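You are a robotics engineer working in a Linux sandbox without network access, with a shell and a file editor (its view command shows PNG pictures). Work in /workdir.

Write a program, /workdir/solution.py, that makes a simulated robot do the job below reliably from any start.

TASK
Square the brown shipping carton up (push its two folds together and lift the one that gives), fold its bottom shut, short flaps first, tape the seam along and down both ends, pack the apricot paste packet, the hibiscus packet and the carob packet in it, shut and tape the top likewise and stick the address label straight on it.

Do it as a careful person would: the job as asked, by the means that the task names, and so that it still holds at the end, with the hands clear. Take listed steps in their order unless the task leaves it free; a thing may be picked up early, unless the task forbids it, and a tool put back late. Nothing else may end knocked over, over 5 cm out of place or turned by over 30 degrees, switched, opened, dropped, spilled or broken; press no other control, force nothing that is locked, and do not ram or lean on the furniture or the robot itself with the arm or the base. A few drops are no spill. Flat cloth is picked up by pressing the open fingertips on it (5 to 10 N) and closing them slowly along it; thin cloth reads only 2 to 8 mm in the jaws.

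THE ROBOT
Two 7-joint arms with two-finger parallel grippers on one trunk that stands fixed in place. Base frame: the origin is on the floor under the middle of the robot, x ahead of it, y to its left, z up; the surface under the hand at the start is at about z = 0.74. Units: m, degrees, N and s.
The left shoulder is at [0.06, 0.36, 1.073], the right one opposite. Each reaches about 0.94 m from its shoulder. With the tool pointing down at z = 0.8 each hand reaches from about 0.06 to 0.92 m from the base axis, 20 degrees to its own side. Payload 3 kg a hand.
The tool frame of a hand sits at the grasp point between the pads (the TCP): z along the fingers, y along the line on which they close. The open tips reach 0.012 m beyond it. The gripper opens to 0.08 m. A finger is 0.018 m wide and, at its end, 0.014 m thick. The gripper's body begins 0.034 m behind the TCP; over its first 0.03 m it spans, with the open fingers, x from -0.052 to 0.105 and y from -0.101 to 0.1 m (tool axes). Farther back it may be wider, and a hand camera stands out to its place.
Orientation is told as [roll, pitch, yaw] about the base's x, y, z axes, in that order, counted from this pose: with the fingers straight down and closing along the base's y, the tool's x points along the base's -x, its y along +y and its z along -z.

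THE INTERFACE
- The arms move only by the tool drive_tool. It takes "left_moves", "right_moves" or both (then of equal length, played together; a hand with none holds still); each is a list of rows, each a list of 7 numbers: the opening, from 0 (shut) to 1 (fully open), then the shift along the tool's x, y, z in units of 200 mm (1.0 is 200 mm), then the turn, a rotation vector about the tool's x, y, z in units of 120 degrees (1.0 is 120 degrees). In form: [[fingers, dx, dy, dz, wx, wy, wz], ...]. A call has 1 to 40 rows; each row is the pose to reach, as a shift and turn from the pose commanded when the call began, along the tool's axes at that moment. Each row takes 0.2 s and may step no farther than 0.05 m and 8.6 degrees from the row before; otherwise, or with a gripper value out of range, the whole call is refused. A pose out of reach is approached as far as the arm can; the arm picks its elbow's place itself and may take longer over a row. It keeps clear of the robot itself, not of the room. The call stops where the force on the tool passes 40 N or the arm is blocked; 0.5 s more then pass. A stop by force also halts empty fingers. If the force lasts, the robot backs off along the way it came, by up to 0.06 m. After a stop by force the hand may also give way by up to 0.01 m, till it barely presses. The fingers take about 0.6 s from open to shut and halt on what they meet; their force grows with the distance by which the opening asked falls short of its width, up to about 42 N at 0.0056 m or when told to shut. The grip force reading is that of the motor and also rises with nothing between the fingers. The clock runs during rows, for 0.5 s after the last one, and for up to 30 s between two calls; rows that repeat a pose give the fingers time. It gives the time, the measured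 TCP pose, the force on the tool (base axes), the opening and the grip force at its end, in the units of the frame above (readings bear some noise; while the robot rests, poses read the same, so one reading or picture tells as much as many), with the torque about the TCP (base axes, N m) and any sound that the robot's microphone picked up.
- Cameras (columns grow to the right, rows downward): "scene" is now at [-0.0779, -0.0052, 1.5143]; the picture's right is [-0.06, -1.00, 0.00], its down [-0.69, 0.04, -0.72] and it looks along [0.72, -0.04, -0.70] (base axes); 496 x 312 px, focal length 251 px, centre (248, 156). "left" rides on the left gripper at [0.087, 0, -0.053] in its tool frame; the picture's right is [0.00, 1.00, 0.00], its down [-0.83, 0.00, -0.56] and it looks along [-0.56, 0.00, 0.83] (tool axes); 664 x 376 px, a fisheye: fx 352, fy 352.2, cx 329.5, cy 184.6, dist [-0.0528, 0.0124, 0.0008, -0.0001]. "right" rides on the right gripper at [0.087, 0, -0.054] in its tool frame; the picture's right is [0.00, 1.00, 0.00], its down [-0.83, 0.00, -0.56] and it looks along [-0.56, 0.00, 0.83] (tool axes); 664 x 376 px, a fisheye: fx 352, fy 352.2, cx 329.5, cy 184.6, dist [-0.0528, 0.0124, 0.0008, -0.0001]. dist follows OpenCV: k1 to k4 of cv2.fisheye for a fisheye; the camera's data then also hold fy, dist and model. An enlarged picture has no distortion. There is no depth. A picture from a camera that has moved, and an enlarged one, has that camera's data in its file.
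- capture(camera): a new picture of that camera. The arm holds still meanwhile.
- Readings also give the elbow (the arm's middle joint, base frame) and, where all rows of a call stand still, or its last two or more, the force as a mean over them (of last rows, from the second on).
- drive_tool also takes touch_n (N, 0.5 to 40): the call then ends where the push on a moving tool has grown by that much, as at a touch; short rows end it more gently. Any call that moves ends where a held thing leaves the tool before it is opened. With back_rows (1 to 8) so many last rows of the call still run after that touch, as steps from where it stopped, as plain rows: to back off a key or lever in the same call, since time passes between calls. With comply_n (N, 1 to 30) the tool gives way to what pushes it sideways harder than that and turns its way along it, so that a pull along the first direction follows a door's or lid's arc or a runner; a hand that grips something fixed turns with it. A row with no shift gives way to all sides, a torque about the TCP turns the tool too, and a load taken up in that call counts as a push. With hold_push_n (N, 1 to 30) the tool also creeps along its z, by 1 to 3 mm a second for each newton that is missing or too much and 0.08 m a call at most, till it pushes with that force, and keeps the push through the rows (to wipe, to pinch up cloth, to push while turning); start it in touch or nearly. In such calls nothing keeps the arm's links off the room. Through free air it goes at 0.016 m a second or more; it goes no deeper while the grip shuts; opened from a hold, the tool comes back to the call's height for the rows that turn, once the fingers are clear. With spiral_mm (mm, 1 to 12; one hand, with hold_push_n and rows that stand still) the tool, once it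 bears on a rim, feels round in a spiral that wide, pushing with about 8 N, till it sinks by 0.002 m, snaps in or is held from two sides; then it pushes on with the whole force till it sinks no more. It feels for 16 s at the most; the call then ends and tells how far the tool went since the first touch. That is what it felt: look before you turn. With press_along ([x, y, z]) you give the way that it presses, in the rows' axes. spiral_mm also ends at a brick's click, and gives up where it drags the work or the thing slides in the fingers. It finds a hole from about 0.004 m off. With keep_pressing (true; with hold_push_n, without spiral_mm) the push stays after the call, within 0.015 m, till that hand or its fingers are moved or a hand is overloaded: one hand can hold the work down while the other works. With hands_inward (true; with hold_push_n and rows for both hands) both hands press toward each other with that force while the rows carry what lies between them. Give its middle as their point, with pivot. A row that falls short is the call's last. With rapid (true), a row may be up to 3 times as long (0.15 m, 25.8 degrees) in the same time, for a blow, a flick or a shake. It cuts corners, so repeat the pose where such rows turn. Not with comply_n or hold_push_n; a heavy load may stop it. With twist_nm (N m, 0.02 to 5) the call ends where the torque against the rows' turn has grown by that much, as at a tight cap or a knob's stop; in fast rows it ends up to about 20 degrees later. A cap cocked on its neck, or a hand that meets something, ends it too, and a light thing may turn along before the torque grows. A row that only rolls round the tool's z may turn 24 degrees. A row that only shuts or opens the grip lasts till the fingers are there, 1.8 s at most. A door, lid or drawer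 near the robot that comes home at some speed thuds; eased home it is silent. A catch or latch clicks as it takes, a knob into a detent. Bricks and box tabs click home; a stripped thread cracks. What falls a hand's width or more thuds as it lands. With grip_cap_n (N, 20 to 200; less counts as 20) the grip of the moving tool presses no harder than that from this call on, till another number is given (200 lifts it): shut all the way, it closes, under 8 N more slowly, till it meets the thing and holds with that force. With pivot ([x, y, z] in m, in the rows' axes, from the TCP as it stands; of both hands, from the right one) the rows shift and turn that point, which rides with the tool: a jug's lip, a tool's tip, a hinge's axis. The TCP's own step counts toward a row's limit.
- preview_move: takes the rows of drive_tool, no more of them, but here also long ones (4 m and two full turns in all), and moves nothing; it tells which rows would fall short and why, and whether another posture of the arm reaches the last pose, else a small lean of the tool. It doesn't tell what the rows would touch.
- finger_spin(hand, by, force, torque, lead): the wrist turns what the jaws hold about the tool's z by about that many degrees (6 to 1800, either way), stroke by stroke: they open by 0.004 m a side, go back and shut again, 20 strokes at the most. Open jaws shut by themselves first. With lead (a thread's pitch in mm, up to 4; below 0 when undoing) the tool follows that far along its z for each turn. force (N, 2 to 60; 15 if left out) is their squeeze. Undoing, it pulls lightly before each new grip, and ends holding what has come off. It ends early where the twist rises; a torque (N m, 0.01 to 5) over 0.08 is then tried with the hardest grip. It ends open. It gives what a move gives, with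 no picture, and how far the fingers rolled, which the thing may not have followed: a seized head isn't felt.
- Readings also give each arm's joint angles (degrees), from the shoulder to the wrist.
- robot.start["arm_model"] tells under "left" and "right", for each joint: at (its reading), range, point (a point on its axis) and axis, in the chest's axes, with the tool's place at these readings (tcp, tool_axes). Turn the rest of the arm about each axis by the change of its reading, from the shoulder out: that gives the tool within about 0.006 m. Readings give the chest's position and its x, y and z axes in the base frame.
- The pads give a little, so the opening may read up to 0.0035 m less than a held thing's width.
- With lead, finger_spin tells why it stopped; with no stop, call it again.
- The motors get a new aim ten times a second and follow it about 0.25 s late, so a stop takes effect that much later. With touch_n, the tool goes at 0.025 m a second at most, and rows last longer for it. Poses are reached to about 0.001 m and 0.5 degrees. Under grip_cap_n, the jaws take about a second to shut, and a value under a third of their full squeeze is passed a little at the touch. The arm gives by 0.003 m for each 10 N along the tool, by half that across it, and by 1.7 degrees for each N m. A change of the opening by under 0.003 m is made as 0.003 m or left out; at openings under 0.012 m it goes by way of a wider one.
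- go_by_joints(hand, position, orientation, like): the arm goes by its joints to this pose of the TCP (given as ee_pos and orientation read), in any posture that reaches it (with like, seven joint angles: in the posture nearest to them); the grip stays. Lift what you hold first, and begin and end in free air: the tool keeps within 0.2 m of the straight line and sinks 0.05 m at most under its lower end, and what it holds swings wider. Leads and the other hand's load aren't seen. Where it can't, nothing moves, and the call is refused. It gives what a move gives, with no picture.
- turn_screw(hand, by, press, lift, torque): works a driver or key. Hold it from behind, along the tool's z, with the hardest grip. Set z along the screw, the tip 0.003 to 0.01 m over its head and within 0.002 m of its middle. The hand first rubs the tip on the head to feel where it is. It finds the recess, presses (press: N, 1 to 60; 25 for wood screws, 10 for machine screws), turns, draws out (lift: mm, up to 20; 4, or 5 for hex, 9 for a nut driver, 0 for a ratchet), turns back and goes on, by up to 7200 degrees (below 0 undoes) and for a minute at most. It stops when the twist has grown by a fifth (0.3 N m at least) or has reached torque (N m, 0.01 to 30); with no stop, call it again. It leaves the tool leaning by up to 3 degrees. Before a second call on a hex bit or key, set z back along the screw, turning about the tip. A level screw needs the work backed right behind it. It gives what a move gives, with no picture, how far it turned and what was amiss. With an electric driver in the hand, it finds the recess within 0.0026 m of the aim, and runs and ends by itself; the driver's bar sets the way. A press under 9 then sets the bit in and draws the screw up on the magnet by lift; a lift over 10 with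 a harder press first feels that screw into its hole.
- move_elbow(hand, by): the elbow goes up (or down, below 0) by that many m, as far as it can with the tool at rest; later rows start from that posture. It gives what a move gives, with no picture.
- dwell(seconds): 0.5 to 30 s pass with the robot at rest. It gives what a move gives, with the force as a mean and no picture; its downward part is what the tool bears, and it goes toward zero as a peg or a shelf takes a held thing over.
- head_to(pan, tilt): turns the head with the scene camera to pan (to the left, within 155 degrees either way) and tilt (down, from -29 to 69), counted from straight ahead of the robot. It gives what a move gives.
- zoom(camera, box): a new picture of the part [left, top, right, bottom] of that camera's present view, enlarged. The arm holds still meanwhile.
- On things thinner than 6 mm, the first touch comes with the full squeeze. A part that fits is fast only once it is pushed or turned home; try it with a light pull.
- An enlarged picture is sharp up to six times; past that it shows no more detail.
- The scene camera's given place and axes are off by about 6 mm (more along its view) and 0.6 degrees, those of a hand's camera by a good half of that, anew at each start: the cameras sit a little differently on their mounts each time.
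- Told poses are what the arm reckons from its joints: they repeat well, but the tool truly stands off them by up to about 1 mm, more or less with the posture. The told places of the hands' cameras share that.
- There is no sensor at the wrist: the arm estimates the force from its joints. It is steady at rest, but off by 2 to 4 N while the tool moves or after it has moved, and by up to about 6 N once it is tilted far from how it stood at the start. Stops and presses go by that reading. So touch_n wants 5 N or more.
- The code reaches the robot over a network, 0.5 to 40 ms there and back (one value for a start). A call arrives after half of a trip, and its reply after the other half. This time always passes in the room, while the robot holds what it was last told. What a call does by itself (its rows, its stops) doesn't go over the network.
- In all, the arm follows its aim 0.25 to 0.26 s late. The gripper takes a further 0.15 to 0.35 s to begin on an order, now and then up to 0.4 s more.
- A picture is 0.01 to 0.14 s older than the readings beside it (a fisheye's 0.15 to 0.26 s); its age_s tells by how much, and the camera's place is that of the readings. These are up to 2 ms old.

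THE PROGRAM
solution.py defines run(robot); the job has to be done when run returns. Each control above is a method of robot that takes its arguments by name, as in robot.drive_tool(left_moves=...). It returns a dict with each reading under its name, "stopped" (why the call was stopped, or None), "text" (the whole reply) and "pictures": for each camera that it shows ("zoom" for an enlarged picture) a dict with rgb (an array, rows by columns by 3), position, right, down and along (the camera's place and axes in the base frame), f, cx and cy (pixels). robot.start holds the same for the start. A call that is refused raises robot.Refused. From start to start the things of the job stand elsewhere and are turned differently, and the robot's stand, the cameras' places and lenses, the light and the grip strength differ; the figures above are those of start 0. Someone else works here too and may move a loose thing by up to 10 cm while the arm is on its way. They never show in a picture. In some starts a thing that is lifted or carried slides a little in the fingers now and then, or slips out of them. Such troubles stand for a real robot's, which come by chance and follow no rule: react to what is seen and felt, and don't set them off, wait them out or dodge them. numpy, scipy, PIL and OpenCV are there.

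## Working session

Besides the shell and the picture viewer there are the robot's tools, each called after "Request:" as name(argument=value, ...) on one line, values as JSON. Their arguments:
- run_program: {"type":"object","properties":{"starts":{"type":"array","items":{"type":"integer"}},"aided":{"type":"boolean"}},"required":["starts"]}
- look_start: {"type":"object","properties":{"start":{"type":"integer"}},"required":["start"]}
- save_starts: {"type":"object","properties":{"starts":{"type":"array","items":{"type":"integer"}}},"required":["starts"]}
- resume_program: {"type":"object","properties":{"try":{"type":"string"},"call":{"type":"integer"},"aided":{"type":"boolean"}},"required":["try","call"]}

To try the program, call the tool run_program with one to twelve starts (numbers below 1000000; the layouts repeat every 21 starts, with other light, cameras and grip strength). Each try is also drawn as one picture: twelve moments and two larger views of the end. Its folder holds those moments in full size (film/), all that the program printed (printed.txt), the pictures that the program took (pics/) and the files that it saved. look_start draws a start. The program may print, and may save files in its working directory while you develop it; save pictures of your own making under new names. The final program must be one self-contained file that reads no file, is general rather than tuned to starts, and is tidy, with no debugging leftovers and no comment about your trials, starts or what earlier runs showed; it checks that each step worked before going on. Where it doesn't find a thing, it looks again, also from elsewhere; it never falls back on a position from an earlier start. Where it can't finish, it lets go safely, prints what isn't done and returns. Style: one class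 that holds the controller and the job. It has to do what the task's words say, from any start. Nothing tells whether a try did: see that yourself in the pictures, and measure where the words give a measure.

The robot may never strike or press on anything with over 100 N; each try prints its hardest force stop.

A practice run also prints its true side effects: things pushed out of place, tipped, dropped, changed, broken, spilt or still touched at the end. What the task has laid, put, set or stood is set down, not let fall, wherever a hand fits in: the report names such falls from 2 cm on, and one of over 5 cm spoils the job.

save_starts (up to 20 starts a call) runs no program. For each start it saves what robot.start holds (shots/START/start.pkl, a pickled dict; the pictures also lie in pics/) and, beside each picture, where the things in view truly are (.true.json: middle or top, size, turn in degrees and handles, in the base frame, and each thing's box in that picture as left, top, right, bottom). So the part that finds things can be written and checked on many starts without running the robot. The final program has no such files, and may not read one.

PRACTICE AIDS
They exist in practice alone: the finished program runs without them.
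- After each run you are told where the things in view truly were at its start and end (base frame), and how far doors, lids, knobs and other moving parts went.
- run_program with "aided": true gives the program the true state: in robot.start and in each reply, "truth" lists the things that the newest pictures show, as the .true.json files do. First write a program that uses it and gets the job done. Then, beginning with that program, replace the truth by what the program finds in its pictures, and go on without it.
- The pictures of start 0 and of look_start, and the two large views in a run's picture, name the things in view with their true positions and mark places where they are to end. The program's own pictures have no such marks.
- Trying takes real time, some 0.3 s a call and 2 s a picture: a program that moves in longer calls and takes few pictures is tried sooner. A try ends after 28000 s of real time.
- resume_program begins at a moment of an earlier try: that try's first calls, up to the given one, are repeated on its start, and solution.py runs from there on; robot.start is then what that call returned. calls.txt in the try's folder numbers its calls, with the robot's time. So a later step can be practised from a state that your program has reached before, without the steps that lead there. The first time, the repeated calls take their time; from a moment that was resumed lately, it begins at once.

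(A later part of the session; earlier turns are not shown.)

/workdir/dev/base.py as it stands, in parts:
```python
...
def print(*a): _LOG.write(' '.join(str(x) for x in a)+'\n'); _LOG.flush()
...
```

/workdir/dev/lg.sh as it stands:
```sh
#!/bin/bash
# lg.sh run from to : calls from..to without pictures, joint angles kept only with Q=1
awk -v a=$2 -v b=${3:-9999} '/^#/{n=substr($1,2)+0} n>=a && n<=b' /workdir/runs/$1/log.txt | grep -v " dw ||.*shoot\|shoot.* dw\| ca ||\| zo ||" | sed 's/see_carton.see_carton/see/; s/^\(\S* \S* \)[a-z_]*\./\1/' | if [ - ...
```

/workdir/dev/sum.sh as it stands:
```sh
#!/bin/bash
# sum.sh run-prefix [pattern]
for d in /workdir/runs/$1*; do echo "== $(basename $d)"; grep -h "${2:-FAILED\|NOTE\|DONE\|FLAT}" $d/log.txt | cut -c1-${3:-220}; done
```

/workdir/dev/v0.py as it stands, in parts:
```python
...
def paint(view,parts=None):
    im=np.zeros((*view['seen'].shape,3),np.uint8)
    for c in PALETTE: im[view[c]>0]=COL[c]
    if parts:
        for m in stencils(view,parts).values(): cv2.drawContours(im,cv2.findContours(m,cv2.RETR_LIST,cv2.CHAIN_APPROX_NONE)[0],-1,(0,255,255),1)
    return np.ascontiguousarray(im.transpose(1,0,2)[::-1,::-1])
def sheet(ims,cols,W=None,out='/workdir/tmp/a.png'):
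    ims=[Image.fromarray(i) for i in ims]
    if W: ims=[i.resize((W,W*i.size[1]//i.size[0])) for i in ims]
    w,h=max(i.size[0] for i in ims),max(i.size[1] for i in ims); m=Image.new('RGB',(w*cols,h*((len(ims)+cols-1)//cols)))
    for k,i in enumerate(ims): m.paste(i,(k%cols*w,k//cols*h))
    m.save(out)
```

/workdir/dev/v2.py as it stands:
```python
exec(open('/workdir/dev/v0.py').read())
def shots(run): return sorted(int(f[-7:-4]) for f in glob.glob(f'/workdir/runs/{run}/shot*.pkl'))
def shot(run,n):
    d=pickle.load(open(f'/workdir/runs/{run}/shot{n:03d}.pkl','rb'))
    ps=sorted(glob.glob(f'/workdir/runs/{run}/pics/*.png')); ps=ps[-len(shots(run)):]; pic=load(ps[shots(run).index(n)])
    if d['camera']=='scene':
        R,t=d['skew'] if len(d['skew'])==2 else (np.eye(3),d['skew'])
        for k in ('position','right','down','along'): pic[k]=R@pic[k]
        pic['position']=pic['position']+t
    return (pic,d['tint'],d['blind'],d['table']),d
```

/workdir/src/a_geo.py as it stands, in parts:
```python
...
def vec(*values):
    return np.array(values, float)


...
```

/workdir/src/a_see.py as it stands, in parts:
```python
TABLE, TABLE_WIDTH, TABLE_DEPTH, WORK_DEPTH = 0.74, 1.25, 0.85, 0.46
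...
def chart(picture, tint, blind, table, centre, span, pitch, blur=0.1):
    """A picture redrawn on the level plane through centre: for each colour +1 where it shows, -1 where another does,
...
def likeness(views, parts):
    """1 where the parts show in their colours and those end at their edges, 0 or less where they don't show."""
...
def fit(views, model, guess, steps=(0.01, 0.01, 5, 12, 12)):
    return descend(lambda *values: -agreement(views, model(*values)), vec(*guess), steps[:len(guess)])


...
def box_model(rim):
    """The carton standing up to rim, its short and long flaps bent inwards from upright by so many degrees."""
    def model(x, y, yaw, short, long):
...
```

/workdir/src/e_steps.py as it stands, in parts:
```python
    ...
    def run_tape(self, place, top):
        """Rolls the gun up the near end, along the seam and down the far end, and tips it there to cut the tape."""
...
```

```bash
cd /workdir; cat > dev/tp.sh <<'P'
#!/bin/bash
# tp.sh run from to : compact log with torques
T=1 /workdir/dev/lg.sh $1 $2 $3 | grep -v "swing_to\|rise" | sed 's/ || .*C\[/ C[/; s/run_tape.//; s/press_//; s/ dr |//; s/ t90//; s/HELD red t/G/; s/^\(#[0-9]*\) t[0-9]*/\1/' | cut -c1-${W:-150}
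P
chmod +x dev/tp.sh; dev/sum.sh 053 "STEP 7\|FAILED\|SEE\|PLAN dock" 130 | grep -v flat_m; n=$(grep -m1 "STEP 7" runs/053_start0/log.txt | sed 's/.*call \([0-9]*\).*/\1/'); dev/tp.sh 053_start0 $((n+16)) $((n+75))
```

```text
== 053_start0
   PLAN dock_cost [683 42 23] [0.1 0.2 0.1 0.1 0.2 0.2]
   SEE tube_model 0.73 [693 -35] [275 2] err [-1.4 -3.1 -0.4]
   SEE tube_model 0.69 [692 -10] [275 91] err [1.1 -4.1 -0.2]
   SEE model 0.53 [683 -65] [87 1 -2] err [0.5 -5.7 -1.6]
   SEE model 0.56 [684 -69] [87 90 -3] err [2.1 -6.6 -1.9]
   SEE model 0.54 [691 41] [23 92 -2] err [-2.8 -4.7 -0.3]
   SEE model 0.59 [695 37] [22 105 49] err [0.0 -3.0 -0.3]
STEP 7 tape the bottom at call 100 t=221
   SEE <lambda> 0.65 [692 41] [24] err [-1.2 -5.4 0.4]
FAILED 7 RuntimeError("the roller did not find the carton's end") | press_wall:1169 < run_tape:1199 < tape:1137 < drive:1351
STEP 7 tape the bottom at call 183 t=375
FAILED 7 RuntimeError('the carton does not have the shape that it should') | see_carton:849 < see_carton:1333 < tape:1136 < drive:
== 053_start2
   PLAN dock_cost [685 12 25] [0.2 0.1 0.3 0.2 0.3 1.2]
   SEE tube_model 0.71 [755 -67] [269 2] err [1.2 -0.3 -1.5]
   SEE tube_model 0.57 [817 -19] [274 92] err [4.5 -4.9 -1.6]
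   SEE model 0.60 [677 -28] [101 2 -1] err [3.4 -1.9 -2.7]
   SEE model 0.68 [677 -27] [101 92 -2] err [4.8 -2.0 -3.4]
   SEE model 0.69 [692 14] [23 93 -3] err [5.2 2.4 -1.3]
   SEE model 0.48 [696 15] [21 95 51] err [6.9 1.4 -1.6]
STEP 7 tape the bottom at call 125 t=289
FAILED 7 RuntimeError('the carton does not have the shape that it should') | see_carton:849 < see_carton:1333 < tape:1136 < drive:
STEP 7 tape the bottom at call 162 t=353
   SEE <lambda> 0.51 [690 -5] [27] err [4.7 -0.7 -3.2]
FAILED 7 RuntimeError("the roller did not find the carton's end") | press_wall:1169 < run_tape:1183 < tape:1137 < drive:1351
== 053_start4
   PLAN dock_cost [581 342 9] [2.2 0.8 1.2 1.6 0.2 0.3]
   SEE tube_model 0.76 [618 386] [315 0] err [6.9 0.7 -0.1]
   SEE tube_model 0.68 [681 351] [235 88] err [6.9 -0.2 -0.0]
   SEE model 0.69 [595 343] [89 1 -4] err [5.0 -1.4 -1.3]
   SEE model 0.70 [597 342] [89 91 -3] err [6.9 -2.9 -2.1]
   SEE model 0.60 [587 340] [10 94 -1] err [0.0 -2.2 -0.0]
   SEE model 0.59 [590 338] [11 102 49] err [2.4 -0.6 1.1]
STEP 7 tape the bottom at call 120 t=273
   SEE <lambda> 0.65 [595 319] [14] err [4.3 1.4 2.1]
FAILED 7 RuntimeError('stopped in row 15 (right hand): the arm was blocked (hand on something outside); the commanded pose is now 
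STEP 7 tape the bottom at call 156 t=341
   SEE <lambda> 0.60 [601 310] [10] err [6.5 -1.5 -0.2]
FAILED 7 RuntimeError("the roller did not find the carton's end") | press_wall:1169 < run_tape:1183 < tape:1137 < drive:1351
#116 steady.approach R[780 -38 1010] F[-1 -1 -0] T[0.46 -0.03 -0.21] o80.0 C[668 107 861] y-158 G[-62 18 -5]
#117 steady R[742 54 990] F[-0 -2 -1] T[0.50 -0.05 -0.13] o80.0 C[668 107 861] y-158 G[-62 17 -4]
#118 steady R[743 55 933] F[-1 1 7] T[0.28 -0.23 -0.07] o66.4 C[664 112 861] y-156 G[-62 18 -5]
#119 steady R[743 55 929] F[-2 0 8] T[0.31 -0.16 -0.02] o66.3 C[664 112 861] y-156 G[-62 18 -5]
#120 steady R[743 55 928] F[-2 0 12] T[0.35 -0.10 -0.03] o66.3 C[664 112 861] y-156 G[-62 18 -5]
#121 steady R[743 55 928] F[-4 -0 18] T[0.35 0.05 -0.01] o66.3 C[664 112 861] y-156 G[-62 17 -5]
   SEE <lambda> 0.65 [692 41] [24] err [-1.2 -5.4 0.4]
#123 L[455 -59 1044] F[2 1 -5] T[0.00 0.15 -0.17] o21.9 C[664 112 861] y-156 G[-61 17 -4]
#124 wall.roll L[468 -54 1043] F[2 -0 -6] T[-0.15 0.09 -0.44] o21.9 C[664 112 861] y-156 G[-61 17 -5]
#125 wall.roll L[471 -52 1043] F[2 -0 -5] T[-0.22 0.11 -0.44] o21.9 C[664 112 861] y-156 G[-61 17 -4]
#126 wall.roll L[474 -51 1043] F[2 -1 -5] T[-0.16 0.26 -0.49] o21.9 C[664 112 861] y-156 G[-61 17 -5]
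#127 wall.roll L[477 -50 1043] F[2 -0 -5] T[-0.22 0.31 -0.45] o21.9 C[664 112 861] y-156 G[-61 17 -4]
#128 wall.roll L[478 -49 1043] F[-0 -0 -5] T[-0.29 0.53 -0.54] o21.9 C[664 112 861] y-156 G[-61 17 -5]
#129 wall.roll L[480 -48 1043] F[-2 0 -5] T[-0.51 0.65 -0.61] o21.9 C[664 112 861] y-156 G[-61 17 -4]
   NOTE 129 ['heard: rip']
#130 wall.roll L[481 -48 1044] F[-4 0 -5] T[-0.50 0.89 -0.52] o21.9 C[664 112 861] y-156 G[-62 17 -4]
#131 roll L[482 -47 1076] F[-1 1 -8] T[-0.51 1.03 -0.69] o21.9 C[665 112 861] y-156 G[-61 18 -4]
   NOTE 131 ['heard: rip, rip']
#132 roll L[493 -42 1097] F[3 0 -6] T[-0.25 0.17 -0.76] o21.9 C[665 112 861] y-156 G[-62 18 -4]
#133 top.roll L[493 -42 1095] F[3 0 -1] T[-0.05 -0.26 -0.60] o21.9 C[665 112 861] y-156 G[-62 17 -5]
   NOTE 133 ['heard: rip']
#134 top.roll L[493 -43 1094] F[3 1 1] T[-0.06 -0.44 -0.56] o21.9 C[665 112 861] y-156 G[-62 17 -4]
#135 roll L[516 -32 1094] F[3 1 0] T[0.04 -0.62 -0.63] o21.9 C[665 112 861] y-156 G[-61 17 -5]
   NOTE 135 ['heard: rip']
#136 let_go.withdraw R[742 54 949] F[-1 -1 -2] T[0.46 -0.28 -0.28] o66.5 C[665 112 861] y-156 G[-62 17 -4]
#137 let_go.withdraw R[809 -91 999] F[0 0 -1] T[0.32 -0.22 -0.17] o66.5 C[664 112 861] y-156 G[-61 17 -4]
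#138 top.roll L[587 0 1118] F[3 3 5] T[0.14 -0.35 -0.94] o21.9 C[664 113 861] y-156 G[-61 17 -5]
   NOTE 138 ['heard: rip, rip']
#139 top.roll L[661 34 1130] F[0 1 3] T[-0.38 -0.18 -0.51] o21.9 C[664 114 861] y-156 G[-61 17 -5]
   NOTE 139 ['heard: rip']
#140 top.roll L[736 69 1126] F[3 1 2] T[-0.38 0.25 -0.73] o21.9 C[664 114 861] y-156 G[-60 17 -4]
   NOTE 140 ['heard: rip, rip']
#141 top.roll L[809 102 1108] F[1 2 0] T[-0.27 0.39 -0.52] o21.9 C[664 114 861] y-156 G[-61 18 -4]
   NOTE 141 ['heard: rip']
#142 top.roll L[876 132 1078] F[4 3 -3] T[-0.44 0.25 -0.68] o21.9 C[664 114 861] y-156 G[-61 18 -5]
   NOTE 142 ['heard: rip, rip']
#143 top.roll L[876 133 1077] F[4 4 -1] T[-0.47 0.49 -0.68] o21.9 C[664 114 861] y-156 G[-61 18 -5]
#144 top.roll L[897 143 1076] F[0 1 -0] T[-0.42 0.54 -0.48] o21.9 C[664 114 861] y-156 G[-60 18 -5]
   NOTE 144 ['heard: rip']
#147 steady.approach R[687 -71 1009] F[-0 -2 -0] T[0.16 0.08 0.07] o80.0 C[664 114 861] y-156 G[-61 19 -5]
#148 steady R[647 19 990] F[-0 -1 -1] T[0.30 0.01 0.05] o80.0 C[664 114 861] y-156 G[-60 19 -5]
#149 steady R[646 20 930] F[0 -1 0] T[0.12 0.07 -0.08] o80.0 C[664 114 861] y-156 G[-61 18 -5]
#150 steady R[646 20 928] F[-1 -2 7] T[0.05 0.08 -0.05] o80.0 C[664 114 861] y-156 G[-60 18 -5]
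#151 steady R[646 20 928] F[-3 -3 12] T[0.03 0.12 -0.04] o80.0 C[664 114 861] y-156 G[-60 18 -4]
#152 steady R[646 21 928] F[-4 -4 15] T[0.01 0.16 -0.04] o80.0 C[664 114 861] y-156 G[-60 18 -4]
#153 roll L[923 154 1049] F[4 1 -5] T[0.06 -0.49 -0.47] o21.9 C[664 114 861] y-156 G[-60 18 -5]
   NOTE 153 ['heard: rip']
#154 wall.roll L[923 154 1049] F[4 1 -5] T[0.07 -0.48 -0.48] o21.9 C[664 114 861] y-156 G[-60 17 -5]
#155 wall.roll L[921 154 1049] F[6 2 -6] T[0.35 -0.82 -0.58] o21.9 C[664 114 861] y-156 G[-60 18 -5]
   NOTE 155 ['heard: rip']
#156 wall.roll L[919 153 1051] F[9 2 -6] T[0.34 -1.05 -0.67] o22.0 C[664 114 861] y-156 G[-61 17 -4]
#157 wall.roll L[918 152 1050] F[9 2 -6] T[0.33 -1.01 -0.69] o22.1 C[664 114 861] y-156 G[-62 17 -5]
#158 wall.roll L[916 152 1050] F[10 2 -6] T[0.33 -1.05 -0.67] o22.3 C[664 114 861] y-156 G[-61 16 -5]
#159 wall.roll L[915 151 1050] F[10 3 -6] T[0.39 -1.05 -0.67] o22.4 C[664 114 861] y-156 G[-62 15 -5]
#160 wall.roll L[914 151 1050] F[10 2 -6] T[0.43 -1.09 -0.77] o22.6 C[664 114 861] y-156 G[-62 15 -5]
#161 wall.roll L[912 150 1051] F[10 4 -6] T[0.39 -1.05 -0.75] o22.7 C[664 114 861] y-156 G[-62 14 -4]
#162 wall.roll L[911 150 1051] F[10 4 -6] T[0.37 -1.16 -0.85] o22.9 C[664 114 861] y-156 G[-63 14 -5]
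#163 wall.roll L[910 150 1050] F[11 4 -6] T[0.38 -1.13 -0.84] o22.9 C[664 114 861] y-156 G[-62 13 -5]
#164 wall.roll L[909 149 1050] F[10 4 -7] T[0.40 -1.13 -0.90] o23.1 C[664 114 861] y-156 G[-62 13 -5]
#165 wall.roll L[909 149 1050] F[10 4 -6] T[0.42 -1.15 -0.89] o23.1 C[664 114 861] y-156 G[-63 13 -5]
#166 wall.roll L[908 148 1050] F[11 4 -7] T[0.40 -1.17 -0.86] o23.3 C[664 114 861] y-156 G[-63 12 -5]
FAILED 7 RuntimeError("the roller did not find the carton's end") | wall:1169 < 1199 < tape:1137 < drive:1351
   NOTE 167 ['heard: rip, snap']
#172 put_back.approach L[888 359 828] F[2 -1 -5] T[0.45 0.27 -0.08] o21.9 C[665 114 861] y-156 G[-63 18 -5]
#173 put_back L[889 359 782] F[0 0 -2] T[0.30 0.10 -0.09] o21.9 C[665 114 861] y-156 G[-63 18 -4]
#174 put_back L[890 359 781] F[-0 0 0] T[0.14 0.17 -0.24] o64.3 C[665 114 861] y-156
#175 put_back L[875 344 860] F[-1 -0 -2] T[-0.09 -0.20 -0.20] o64.3 C[665 114 861] y-156
```

```bash
cd /workdir; python3 - <<'P'
exec(open('/workdir/dev/v2.py').read())
for r in ('053_start0','053_start2','053_start4'): print(r,[(n,shot(r,n)[1]['where'][:12]) for n in shots(r)[-6:]])
P
dev/tp.sh 053_start4 128 200 | cut -c1-130 | awk 'NR<26 || /FAILED|STEP|SEE/'
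```

```text
053_start0 [(87, 'fold_long_fl'), (100, 'fold_long_fl'), (105, 'tape.take.re'), (122, 'tape.see_car'), (188, 'tape.take.re'), (206, 'tape.see_car')]
053_start2 [(113, 'fold_long_fl'), (125, 'fold_long_fl'), (130, 'tape.take.re'), (145, 'tape.see_car'), (167, 'tape.take.re'), (184, 'tape.see_car')]
053_start4 [(108, 'fold_long_fl'), (120, 'fold_long_fl'), (124, 'tape.take.re'), (140, 'tape.see_car'), (160, 'tape.take.re'), (174, 'tape.see_car')]
#128 take L[414 875 821] F[-1 2 -4] T[0.27 0.12 -0.15] o21.9 C[575 409 861] y-170 G[-59 18 7]
#134 steady.approach R[656 247 1010] F[2 -1 -0] T[0.30 -0.09 0.30] o79.7 C[575 409 861] y-170 G[-54 17 24]
#135 steady R[638 344 990] F[1 -1 -2] T[0.46 -0.13 0.17] o79.7 C[575 409 861] y-170 G[-54 17 24]
#136 steady R[637 344 936] F[1 1 9] T[0.37 0.35 0.19] o66.8 C[576 389 861] y-168 G[-54 18 24]
#137 steady R[637 344 932] F[2 -0 9] T[0.36 0.29 0.32] o67.0 C[576 388 861] y-168 G[-54 18 24]
#138 steady R[637 344 930] F[1 -2 12] T[0.25 0.38 0.41] o66.8 C[576 388 861] y-168 G[-54 18 24]
#139 steady R[637 344 930] F[1 0 14] T[0.12 0.43 0.26] o66.6 C[576 388 861] y-168 G[-54 18 24]
   SEE <lambda> 0.65 [595 319] [14] err [4.3 1.4 2.1]
#141 L[357 270 1153] F[-1 -3 -6] T[0.55 0.56 0.19] o21.9 C[577 386 861] y-168 G[-42 17 22]
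   NOTE 141 ['the right forearm leant on something, up to 42 N', 'hardest press of base, trunk or arm so far: 33 N', 'stopped in r
FAILED 7 RuntimeError('stopped in row 15 (right hand): the arm was blocked (hand on something outside); the commanded pose is now 
   NOTE 142 ['hardest press of base, trunk or arm so far: 33 N']
   NOTE 143 ['hardest press of base, trunk or arm so far: 33 N']
   NOTE 144 ['hardest press of base, trunk or arm so far: 33 N']
#145 put_back.approach L[414 872 827] F[-0 1 0] T[-0.27 0.04 -0.18] o21.9 C[577 387 861] y-168 G[-46 17 11]
   NOTE 145 ['hardest press of base, trunk or arm so far: 33 N']
#146 put_back L[414 872 780] F[1 0 1] T[-0.23 0.04 -0.02] o21.9 C[577 387 861] y-168 G[-48 17 -1]
   NOTE 146 ['hardest press of base, trunk or arm so far: 33 N']
#147 put_back L[414 872 779] F[1 0 -1] T[0.24 0.06 -0.01] o63.8 C[577 387 861] y-168
   NOTE 147 ['hardest press of base, trunk or arm so far: 33 N']
#148 put_back L[410 853 857] F[1 0 -0] T[0.09 0.09 -0.08] o63.8 C[577 387 861] y-168
   NOTE 148 ['hardest press of base, trunk or arm so far: 33 N']
#149 back_off L[410 853 857] F[1 0 -0] T[0.07 0.10 -0.08] o63.8 C[577 387 861] y-168
   NOTE 149 ['hardest press of base, trunk or arm so far: 33 N']
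#150 back_off L[408 846 886] F[2 2 0] T[0.21 0.14 -0.21] o63.8 C[577 387 861] y-168
STEP 7 tape the bottom at call 156 t=341
   SEE <lambda> 0.60 [601 310] [10] err [6.5 -1.5 -0.2]
FAILED 7 RuntimeError("the roller did not find the carton's end") | wall:1169 < 1183 < tape:1137 < drive:1351
```

```bash
cd /workdir; Q=1 T=1 dev/lg.sh 053_start4 125 133 | sed 's/ || .*HELD/ /' | cut -c1-170;  Q=1 dev/lg.sh 053_start4 139 141 | sed 's/ || .*HELD/ /' | cut -c1-270; dev/tp.sh 053_start4 162 180 | grep -v NOTE; python3 - <<'P'
exec(open('/workdir/dev/v2.py').read())
ims=[]
for run,n,g in (('053_start0',206,(.69,.047,24)),('053_start2',145,(.69,.0,27)),('053_start4',140,(.595,.319,14))):
    s,d=shot(run,n); model=lambda *p: box_model(d['rim'])(*p,90,90)
    v=[chart(*s,vec(*g[:2],TABLE+0.08),0.36,0.0016,1.5)]; p=fit(v,model,g); print(run,n,p,'like %.2f'%likeness(v,model(*p)))
    ims+=[np.array(Image.fromarray(s[0]['rgb']).resize((560,450))),paint(v[0],model(*p))]
sheet(ims,4)
P
```

```text
#125 t282 take dr | L[413 866 810] F[1 0 0] T[0.09 0.13 -0.02] o56.3 q[-45 32 -9 121 -4 14 -104] ||  C[575 409 861] y-170 t90
#126 t283 take dr | L[415 874 776] F[1 1 -0] T[0.05 0.15 -0.16] o56.3 q[-46 38 -8 118 -4 12 -105] ||  C[575 409 861] y-170 t90
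#127 t285 take dr | L[415 874 776] F[-0 2 0] T[-0.23 0.35 -0.28] o22.8 q[-47 38 -8 118 -4 12 -105]  red t[-59 17 -4]
#128 t287 take dr | L[414 875 821] F[-1 2 -4] T[0.27 0.12 -0.15] o21.9 q[-47 32 -8 120 -5 16 -105]  red t[-59 18 7]
#129 t290 rise dr | L[414 874 1200] F[0 0 -4] T[0.45 0.34 -0.05] o21.9 q[-46 3 -9 100 -6 65 -109]  red t[-54 18 24]
#130 t292 swing_to go | L[360 647 1184] F[-1 0 -5] T[0.16 0.46 -0.03] o21.9 q[-35 -7 -22 111 26 109 -32]  red t[-54 18 25]
#131 t294 swing_to go | L[330 478 1184] F[-1 -1 -6] T[0.59 0.58 0.15] o21.9 q[-42 -12 -18 142 58 132 32]  red t[-54 17 24]
#132 t296 steady.approach.swing_to go | R[567 96 1138] F[1 1 -0] T[0.04 0.01 -0.09] o55.8 q[35 9 10 106 -31 41 -61]  red t[-54 17 24]
#133 t298 steady.approach.swing_to go | R[656 248 1055] F[1 -1 -1] T[0.31 -0.17 0.16] o55.8 q[33 43 14 77 -66 13 -118]  red t[-54 17 24]
#139 t307 steady dr | R[637 344 930] F[1 0 14] o66.6 q[38 71 20 49 -62 11 -135]  red t[-54 18 24]
   SEE <lambda> 0.65 [595 319] [14] err [4.3 1.4 2.1]
#141 t311 run_tape dr | L[357 270 1153] F[-1 -3 -6] o21.9 q[-32 -36 3 169 86 111 31]  red t[-42 17 22]
   NOTE 141 ['the right forearm leant on something, up to 42 N', 'hardest press of base, trunk or arm so far: 33 N', 'stopped in row 15 (right hand): the arm was blocked (hand on something outside); the commanded pose is now the measured one']
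FAILED 7 RuntimeError('stopped in row 15 (right hand): the arm was blocked (hand on something outside); the commanded pose is now the measured one') | move:592 < run_tape:1180 < tape:1137 < drive:1351
#162 take L[406 882 777] F[1 0 0] T[0.04 0.09 0.03] o55.8 C[577 386 861] y-169
#163 take L[406 882 777] F[-1 -1 4] T[-0.07 0.24 -0.19] o22.4 C[577 386 861] y-169 G[-59 18 -4]
#164 take L[405 883 821] F[1 -1 -6] T[0.44 0.26 -0.19] o21.9 C[577 386 861] y-169 G[-60 17 9]
#170 steady.approach R[669 230 1009] F[1 -1 -2] T[0.19 -0.09 0.03] o79.7 C[577 386 861] y-169 G[-53 17 29]
#171 steady R[644 327 989] F[0 -2 -2] T[0.32 -0.12 0.14] o79.7 C[577 386 861] y-169 G[-53 17 29]
#172 steady R[646 327 946] F[-3 -2 22] T[0.43 0.16 -0.29] o66.6 C[582 381 861] y-170 G[-53 17 29]
#173 steady R[646 328 945] F[-6 -4 29] T[0.35 0.11 -0.25] o66.5 C[582 382 861] y-170 G[-53 17 29]
   SEE <lambda> 0.60 [601 310] [10] err [6.5 -1.5 -0.2]
#175 L[347 271 1045] F[-1 -2 -6] T[0.50 0.66 0.12] o21.9 C[582 382 861] y-170 G[-53 17 28]
#176 wall.roll L[361 274 1044] F[-1 -1 -6] T[0.41 0.60 0.19] o21.9 C[582 382 861] y-170 G[-54 17 29]
#177 wall.roll L[364 274 1044] F[-1 -2 -6] T[0.35 0.58 0.23] o21.9 C[582 382 861] y-170 G[-54 17 29]
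#178 wall.roll L[367 275 1044] F[-0 -2 -6] T[0.31 0.51 0.09] o21.9 C[582 382 861] y-170 G[-53 17 29]
#179 wall.roll L[370 276 1044] F[-0 -2 -6] T[0.36 0.53 0.19] o21.9 C[582 382 861] y-170 G[-53 17 29]
#180 wall.roll L[373 276 1044] F[-2 -3 -6] T[0.44 0.55 0.29] o21.9 C[582 382 861] y-170 G[-53 17 28]
053_start0 206 [ 0.692  0.033 16.985] like 0.18
053_start2 145 [ 0.704 -0.012  3.34 ] like -0.09
053_start4 140 [ 0.595  0.317 12.946] like 0.66
```

View /workdir/tmp/a.png

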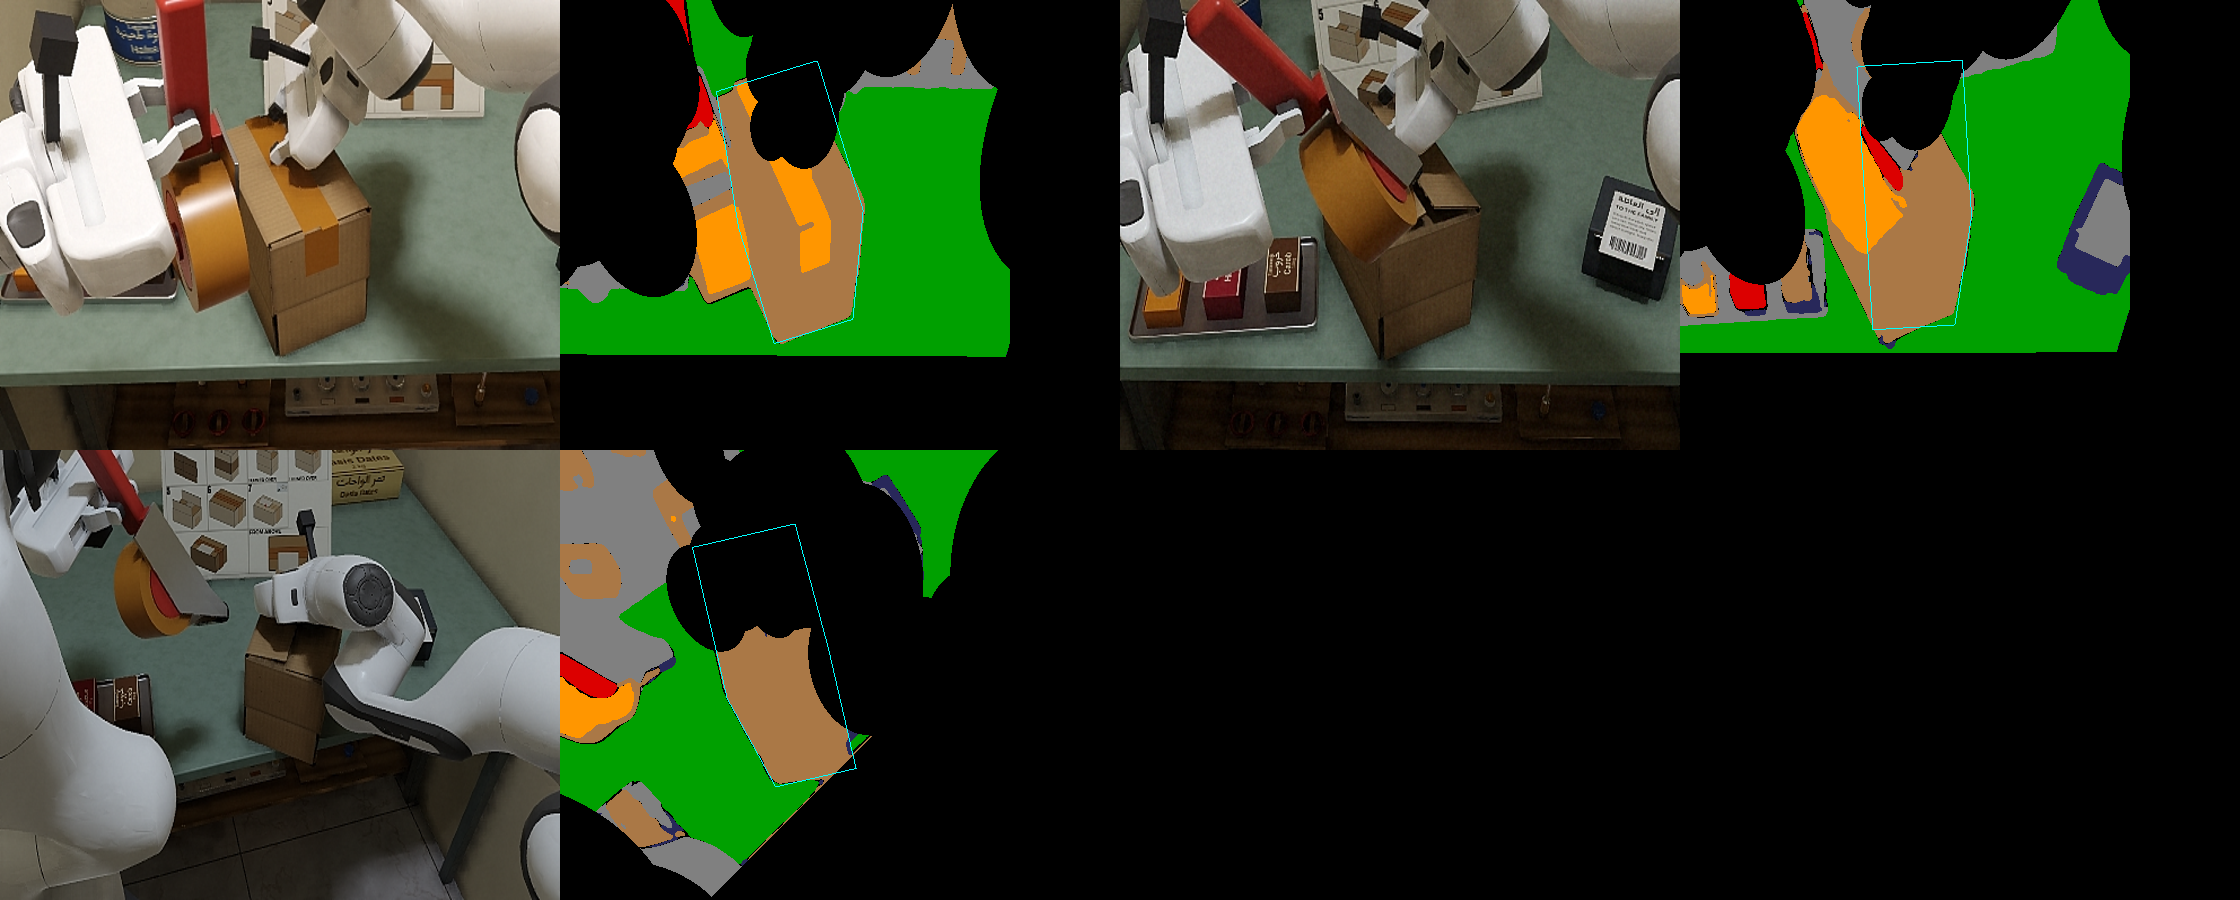

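```bash
cd /workdir; ls; wc -l src/*; cat src/a_geo.py
```

```text
dev
old
pics
runs
shots
solution.py
src
start0
tmp
  170 src/a_geo.py
  211 src/a_see.py
  154 src/b_poses.py
  223 src/c_arms.py
  144 src/d_look.py
  371 src/e_steps.py
 1273 total
import functools
import itertools
import math

import cv2
import numpy as np
from scipy.optimize import minimize
from scipy.spatial.transform import Rotation

X, Y, Z = np.eye(3)
TOOL_DOWN = np.diag([-1.0, 1.0, -1.0])
HANDS = ("left", "right")
SHOULDER = {"left": np.array([0.06, 0.36, 1.073]), "right": np.array([0.06, -0.36, 1.073])}
MIRROR = {"left": np.array([1.0, 1, 1]), "right": np.array([1.0, -1, 1])}
JOINT_LOW = np.array([-164.0, -99, -164, 30, -164, -33, -209])
JOINT_HIGH = np.array([164.0, 99, 164, 174, 164, 179, 119])


def vec(*values):
    return np.array(values, float)


def sin(deg):
    return math.sin(math.radians(deg))


def cos(deg):
    return math.cos(math.radians(deg))


def unit(v):
    return v / math.hypot(*v)


def heading(deg):
    return vec(cos(deg), sin(deg), 0)


def yaw_of(v):
    return math.degrees(math.atan2(v[1], v[0]))


def wrap(deg, period=360):
    return (deg + period / 2) % period - period / 2


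def left_of(v):
    return vec(-v[1], v[0], 0)


def flat(v):
    return vec(v[0], v[1], 0)


def turn(axis, deg):
    return cv2.Rodrigues(axis * (math.radians(deg) / math.hypot(*axis)))[0]


def axes(z, x):
    """Tool axes with the fingers along z and the camera towards x."""
    z = unit(z)
    x = unit(x - z * (x @ z))
    return np.column_stack([x, np.cross(z, x), z])


def leaning(d, deg, camera=1):
    """Fingers down and leaning towards d, side by side across d; camera on the side of d or opposite."""
    return axes(d * sin(deg) - Z * cos(deg), camera * (d * cos(deg) + Z * sin(deg)))


def placing(point, R, tool_point):
    """The pose with axes R that brings a point of the tool to a point of the room."""
    return np.asarray(point, float) - R @ np.asarray(tool_point, float), R


def beads(a, b, count, radius):
    """Spheres on a line, as rows of x, y, z, radius."""
    return vec(*a, radius) + np.arange(count)[:, None] / (count - 1) * vec(*np.subtract(b, a), 0)


PALM = np.vstack([beads((0, -0.077, -0.06), (0, 0.077, -0.06), 5, 0.03), beads((0, 0, -0.11), (0, 0, -0.25), 4, 0.05),
                  beads((0.04, 0, -0.07), (0.087, 0, -0.055), 2, 0.022), (-0.04, 0, -0.057, 0.02)])


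def fingers(jaws):
    return np.array([(0, side * (0.04 * jaws + y), z, radius) for side in (-1, 1)
                     for y, z, radius in ((0.007, 0.002, 0.011), (0.013, -0.014, 0.013), (0.019, -0.03, 0.016))])


def links(q):
    """Axes of the left arm's upper arm, forearm and its bowed end, and the places of its elbow and wrist."""
    upper = turn(Z, -q[0]) @ turn(Y, q[1]) @ turn(Z, -q[2])
    lower = upper @ turn(Y, q[3])
    elbow = SHOULDER["left"] + upper @ vec(0.0825, 0, 0.316)
    return upper, lower, lower @ turn(Z, -q[4]), elbow, elbow + lower @ vec(-0.0825, 0, 0.384)


def forward(hand, q):
    """The tool pose at the given joint angles."""
    bow, wrist = links(q)[2::2]
    flange, mirror = bow @ turn(Y, q[5]), MIRROR[hand]
    return (wrist + flange @ vec(-0.088, 0, 0.207)) * mirror, mirror[:, None] * (flange @ turn(Z, -q[6])) * mirror


def postures(hand, p, R):
    """All joint solutions of a tool pose, sampled along the last joint: angles, elbow tilts, elbows, wrists."""
    mirror = MIRROR[hand]
    p, R, shoulder = p * mirror, mirror[:, None] * R * mirror, SHOULDER["left"]
    q7 = np.radians(np.tile(np.arange(JOINT_LOW[6] + 2, JOINT_HIGH[6], 3.0), 2))
    branch = np.repeat([1.0, -1.0], len(q7) // 2)
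    x6, z6 = np.outer(np.cos(q7), R[:, 0]) + np.outer(np.sin(q7), R[:, 1]), R[:, 2]
    d = p - 0.207 * z6 + 0.088 * x6 - shoulder
    upper, lower = math.hypot(0.316, 0.0825), math.hypot(0.384, 0.0825)
    crank = math.atan2(0.0825, 0.316)
    with np.errstate(invalid="ignore", divide="ignore"):
        q4 = np.arccos(((d * d).sum(1) - upper ** 2 - lower ** 2) / (2 * upper * lower))
        q4 += crank + math.atan2(0.0825, 0.384)
        dx, dz = upper * np.sin(crank - q4) - 0.0825, upper * np.cos(crank - q4) + 0.384
        along, side = d @ z6, (d * x6).sum(1)
        q6 = branch * np.arccos(dz / np.hypot(along, side)) - np.arctan2(side, along)
        c6, s6, c4, s4 = (f(a)[:, None] for a in (q6, q4) for f in (np.cos, np.sin))
        z4, x5 = c6 * z6 - s6 * x6, c6 * x6 + s6 * z6
        x4 = (d - dz[:, None] * z4) / dx[:, None]
        y4 = np.cross(z4, x4)
        q5 = np.arctan2(-(x5 * y4).sum(1), (x5 * x4).sum(1))
        z3, x3 = c4 * z4 - s4 * x4, c4 * x4 + s4 * z4
        sign = np.where(y4[:, 1] * z3[:, 0] - y4[:, 0] * z3[:, 1] < 0, -1.0, 1.0)
        q2, q1 = sign * np.arccos(z3[:, 2]), np.arctan2(-sign * z3[:, 1], sign * z3[:, 0])
        y2 = np.column_stack([np.sin(q1), np.cos(q1), 0 * q1])
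        q3 = np.arctan2(-(x3 * y2).sum(1), (x3 * np.cross(y2, z3)).sum(1))
        q = np.degrees(np.column_stack([q1, q2, q3, q4, q5, q6, q7]))
        q[:, 5] = wrap(q[:, 5] - 73) + 73
        ok = ((q > JOINT_LOW) & (q < JOINT_HIGH)).all(1)
        elbow = shoulder + 0.316 * z3 + 0.0825 * x3
        level = np.cross(Z, d)
        tilt = np.degrees(np.arccos(np.clip((y4 * level).sum(1) / np.linalg.norm(level, axis=1), -1, 1)))
    return q[ok], tilt[ok], elbow[ok] * mirror, (d + shoulder)[ok] * mirror


def strains(q, tilt):
    """How awkward postures are: elbow swung out, joints near their ends, arm stretched, wrist straight."""
    room = np.minimum(q - JOINT_LOW, JOINT_HIGH - q)
    return ((tilt / 45) ** 2 + (np.clip(1 - room / vec(20, 20, 20, 25, 20, 20, 25), 0, 1) ** 2).sum(1) * 2
            + np.clip(1 - q[:, 5] / 25, 0, 2) ** 2 + (q[:, 0] / 150) ** 2 + (q[:, 2] / 90) ** 2)


def spheres(hand, q, jaws):
    """The arm and its hand at the given joint angles, as rows of x, y, z, radius."""
    upper, lower, bow, elbow, wrist = links(q)
    inner = -bow[:, 1]
    arm = np.vstack([beads(SHOULDER["left"], elbow, 4, 0.07), beads(elbow - 0.06 * upper[:, 1], elbow + 0.06 * upper[:, 1], 2, 0.057),
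                     beads(elbow, wrist - 0.24 * lower[:, 2], 3, 0.06), beads(wrist, wrist + 0.08 * inner, 2, 0.052),
                     beads(wrist - 0.18 * lower[:, 2] + 0.05 * inner, wrist - 0.05 * lower[:, 2] + 0.09 * inner, 3, 0.037)])
    return np.vstack([arm * (*MIRROR[hand], 1), carried(np.vstack([PALM, fingers(jaws)]), *forward(hand, q))])


def carried(balls, p, R):
    return np.column_stack([p + balls[:, :3] @ R.T, balls[:, 3]])


def gap(a, b):
    return (np.linalg.norm(a[:, None, :3] - b[:, :3], axis=2) - a[:, 3:] - b[:, 3]).min()


def clearances(balls, blocks):
    """The least distance of spheres from each block: rows of x, y, yaw, middle and half sizes, as for block()."""
    dx, dy, up = balls[:, :1] - blocks[:, 0], balls[:, 1:2] - blocks[:, 1], balls[:, 2:3] - TABLE + 0 * blocks[:, 0]
    c, s = np.cos(np.radians(blocks[:, 2])), np.sin(np.radians(blocks[:, 2]))
    outside = abs(np.dstack([c * dx + s * dy, c * dy - s * dx, up]) - blocks[:, 3:6]) - blocks[:, 6:]
    return (np.linalg.norm(np.maximum(outside, 0), axis=2) + np.minimum(outside.max(2), 0) - balls[:, 3:]).min(0)
```

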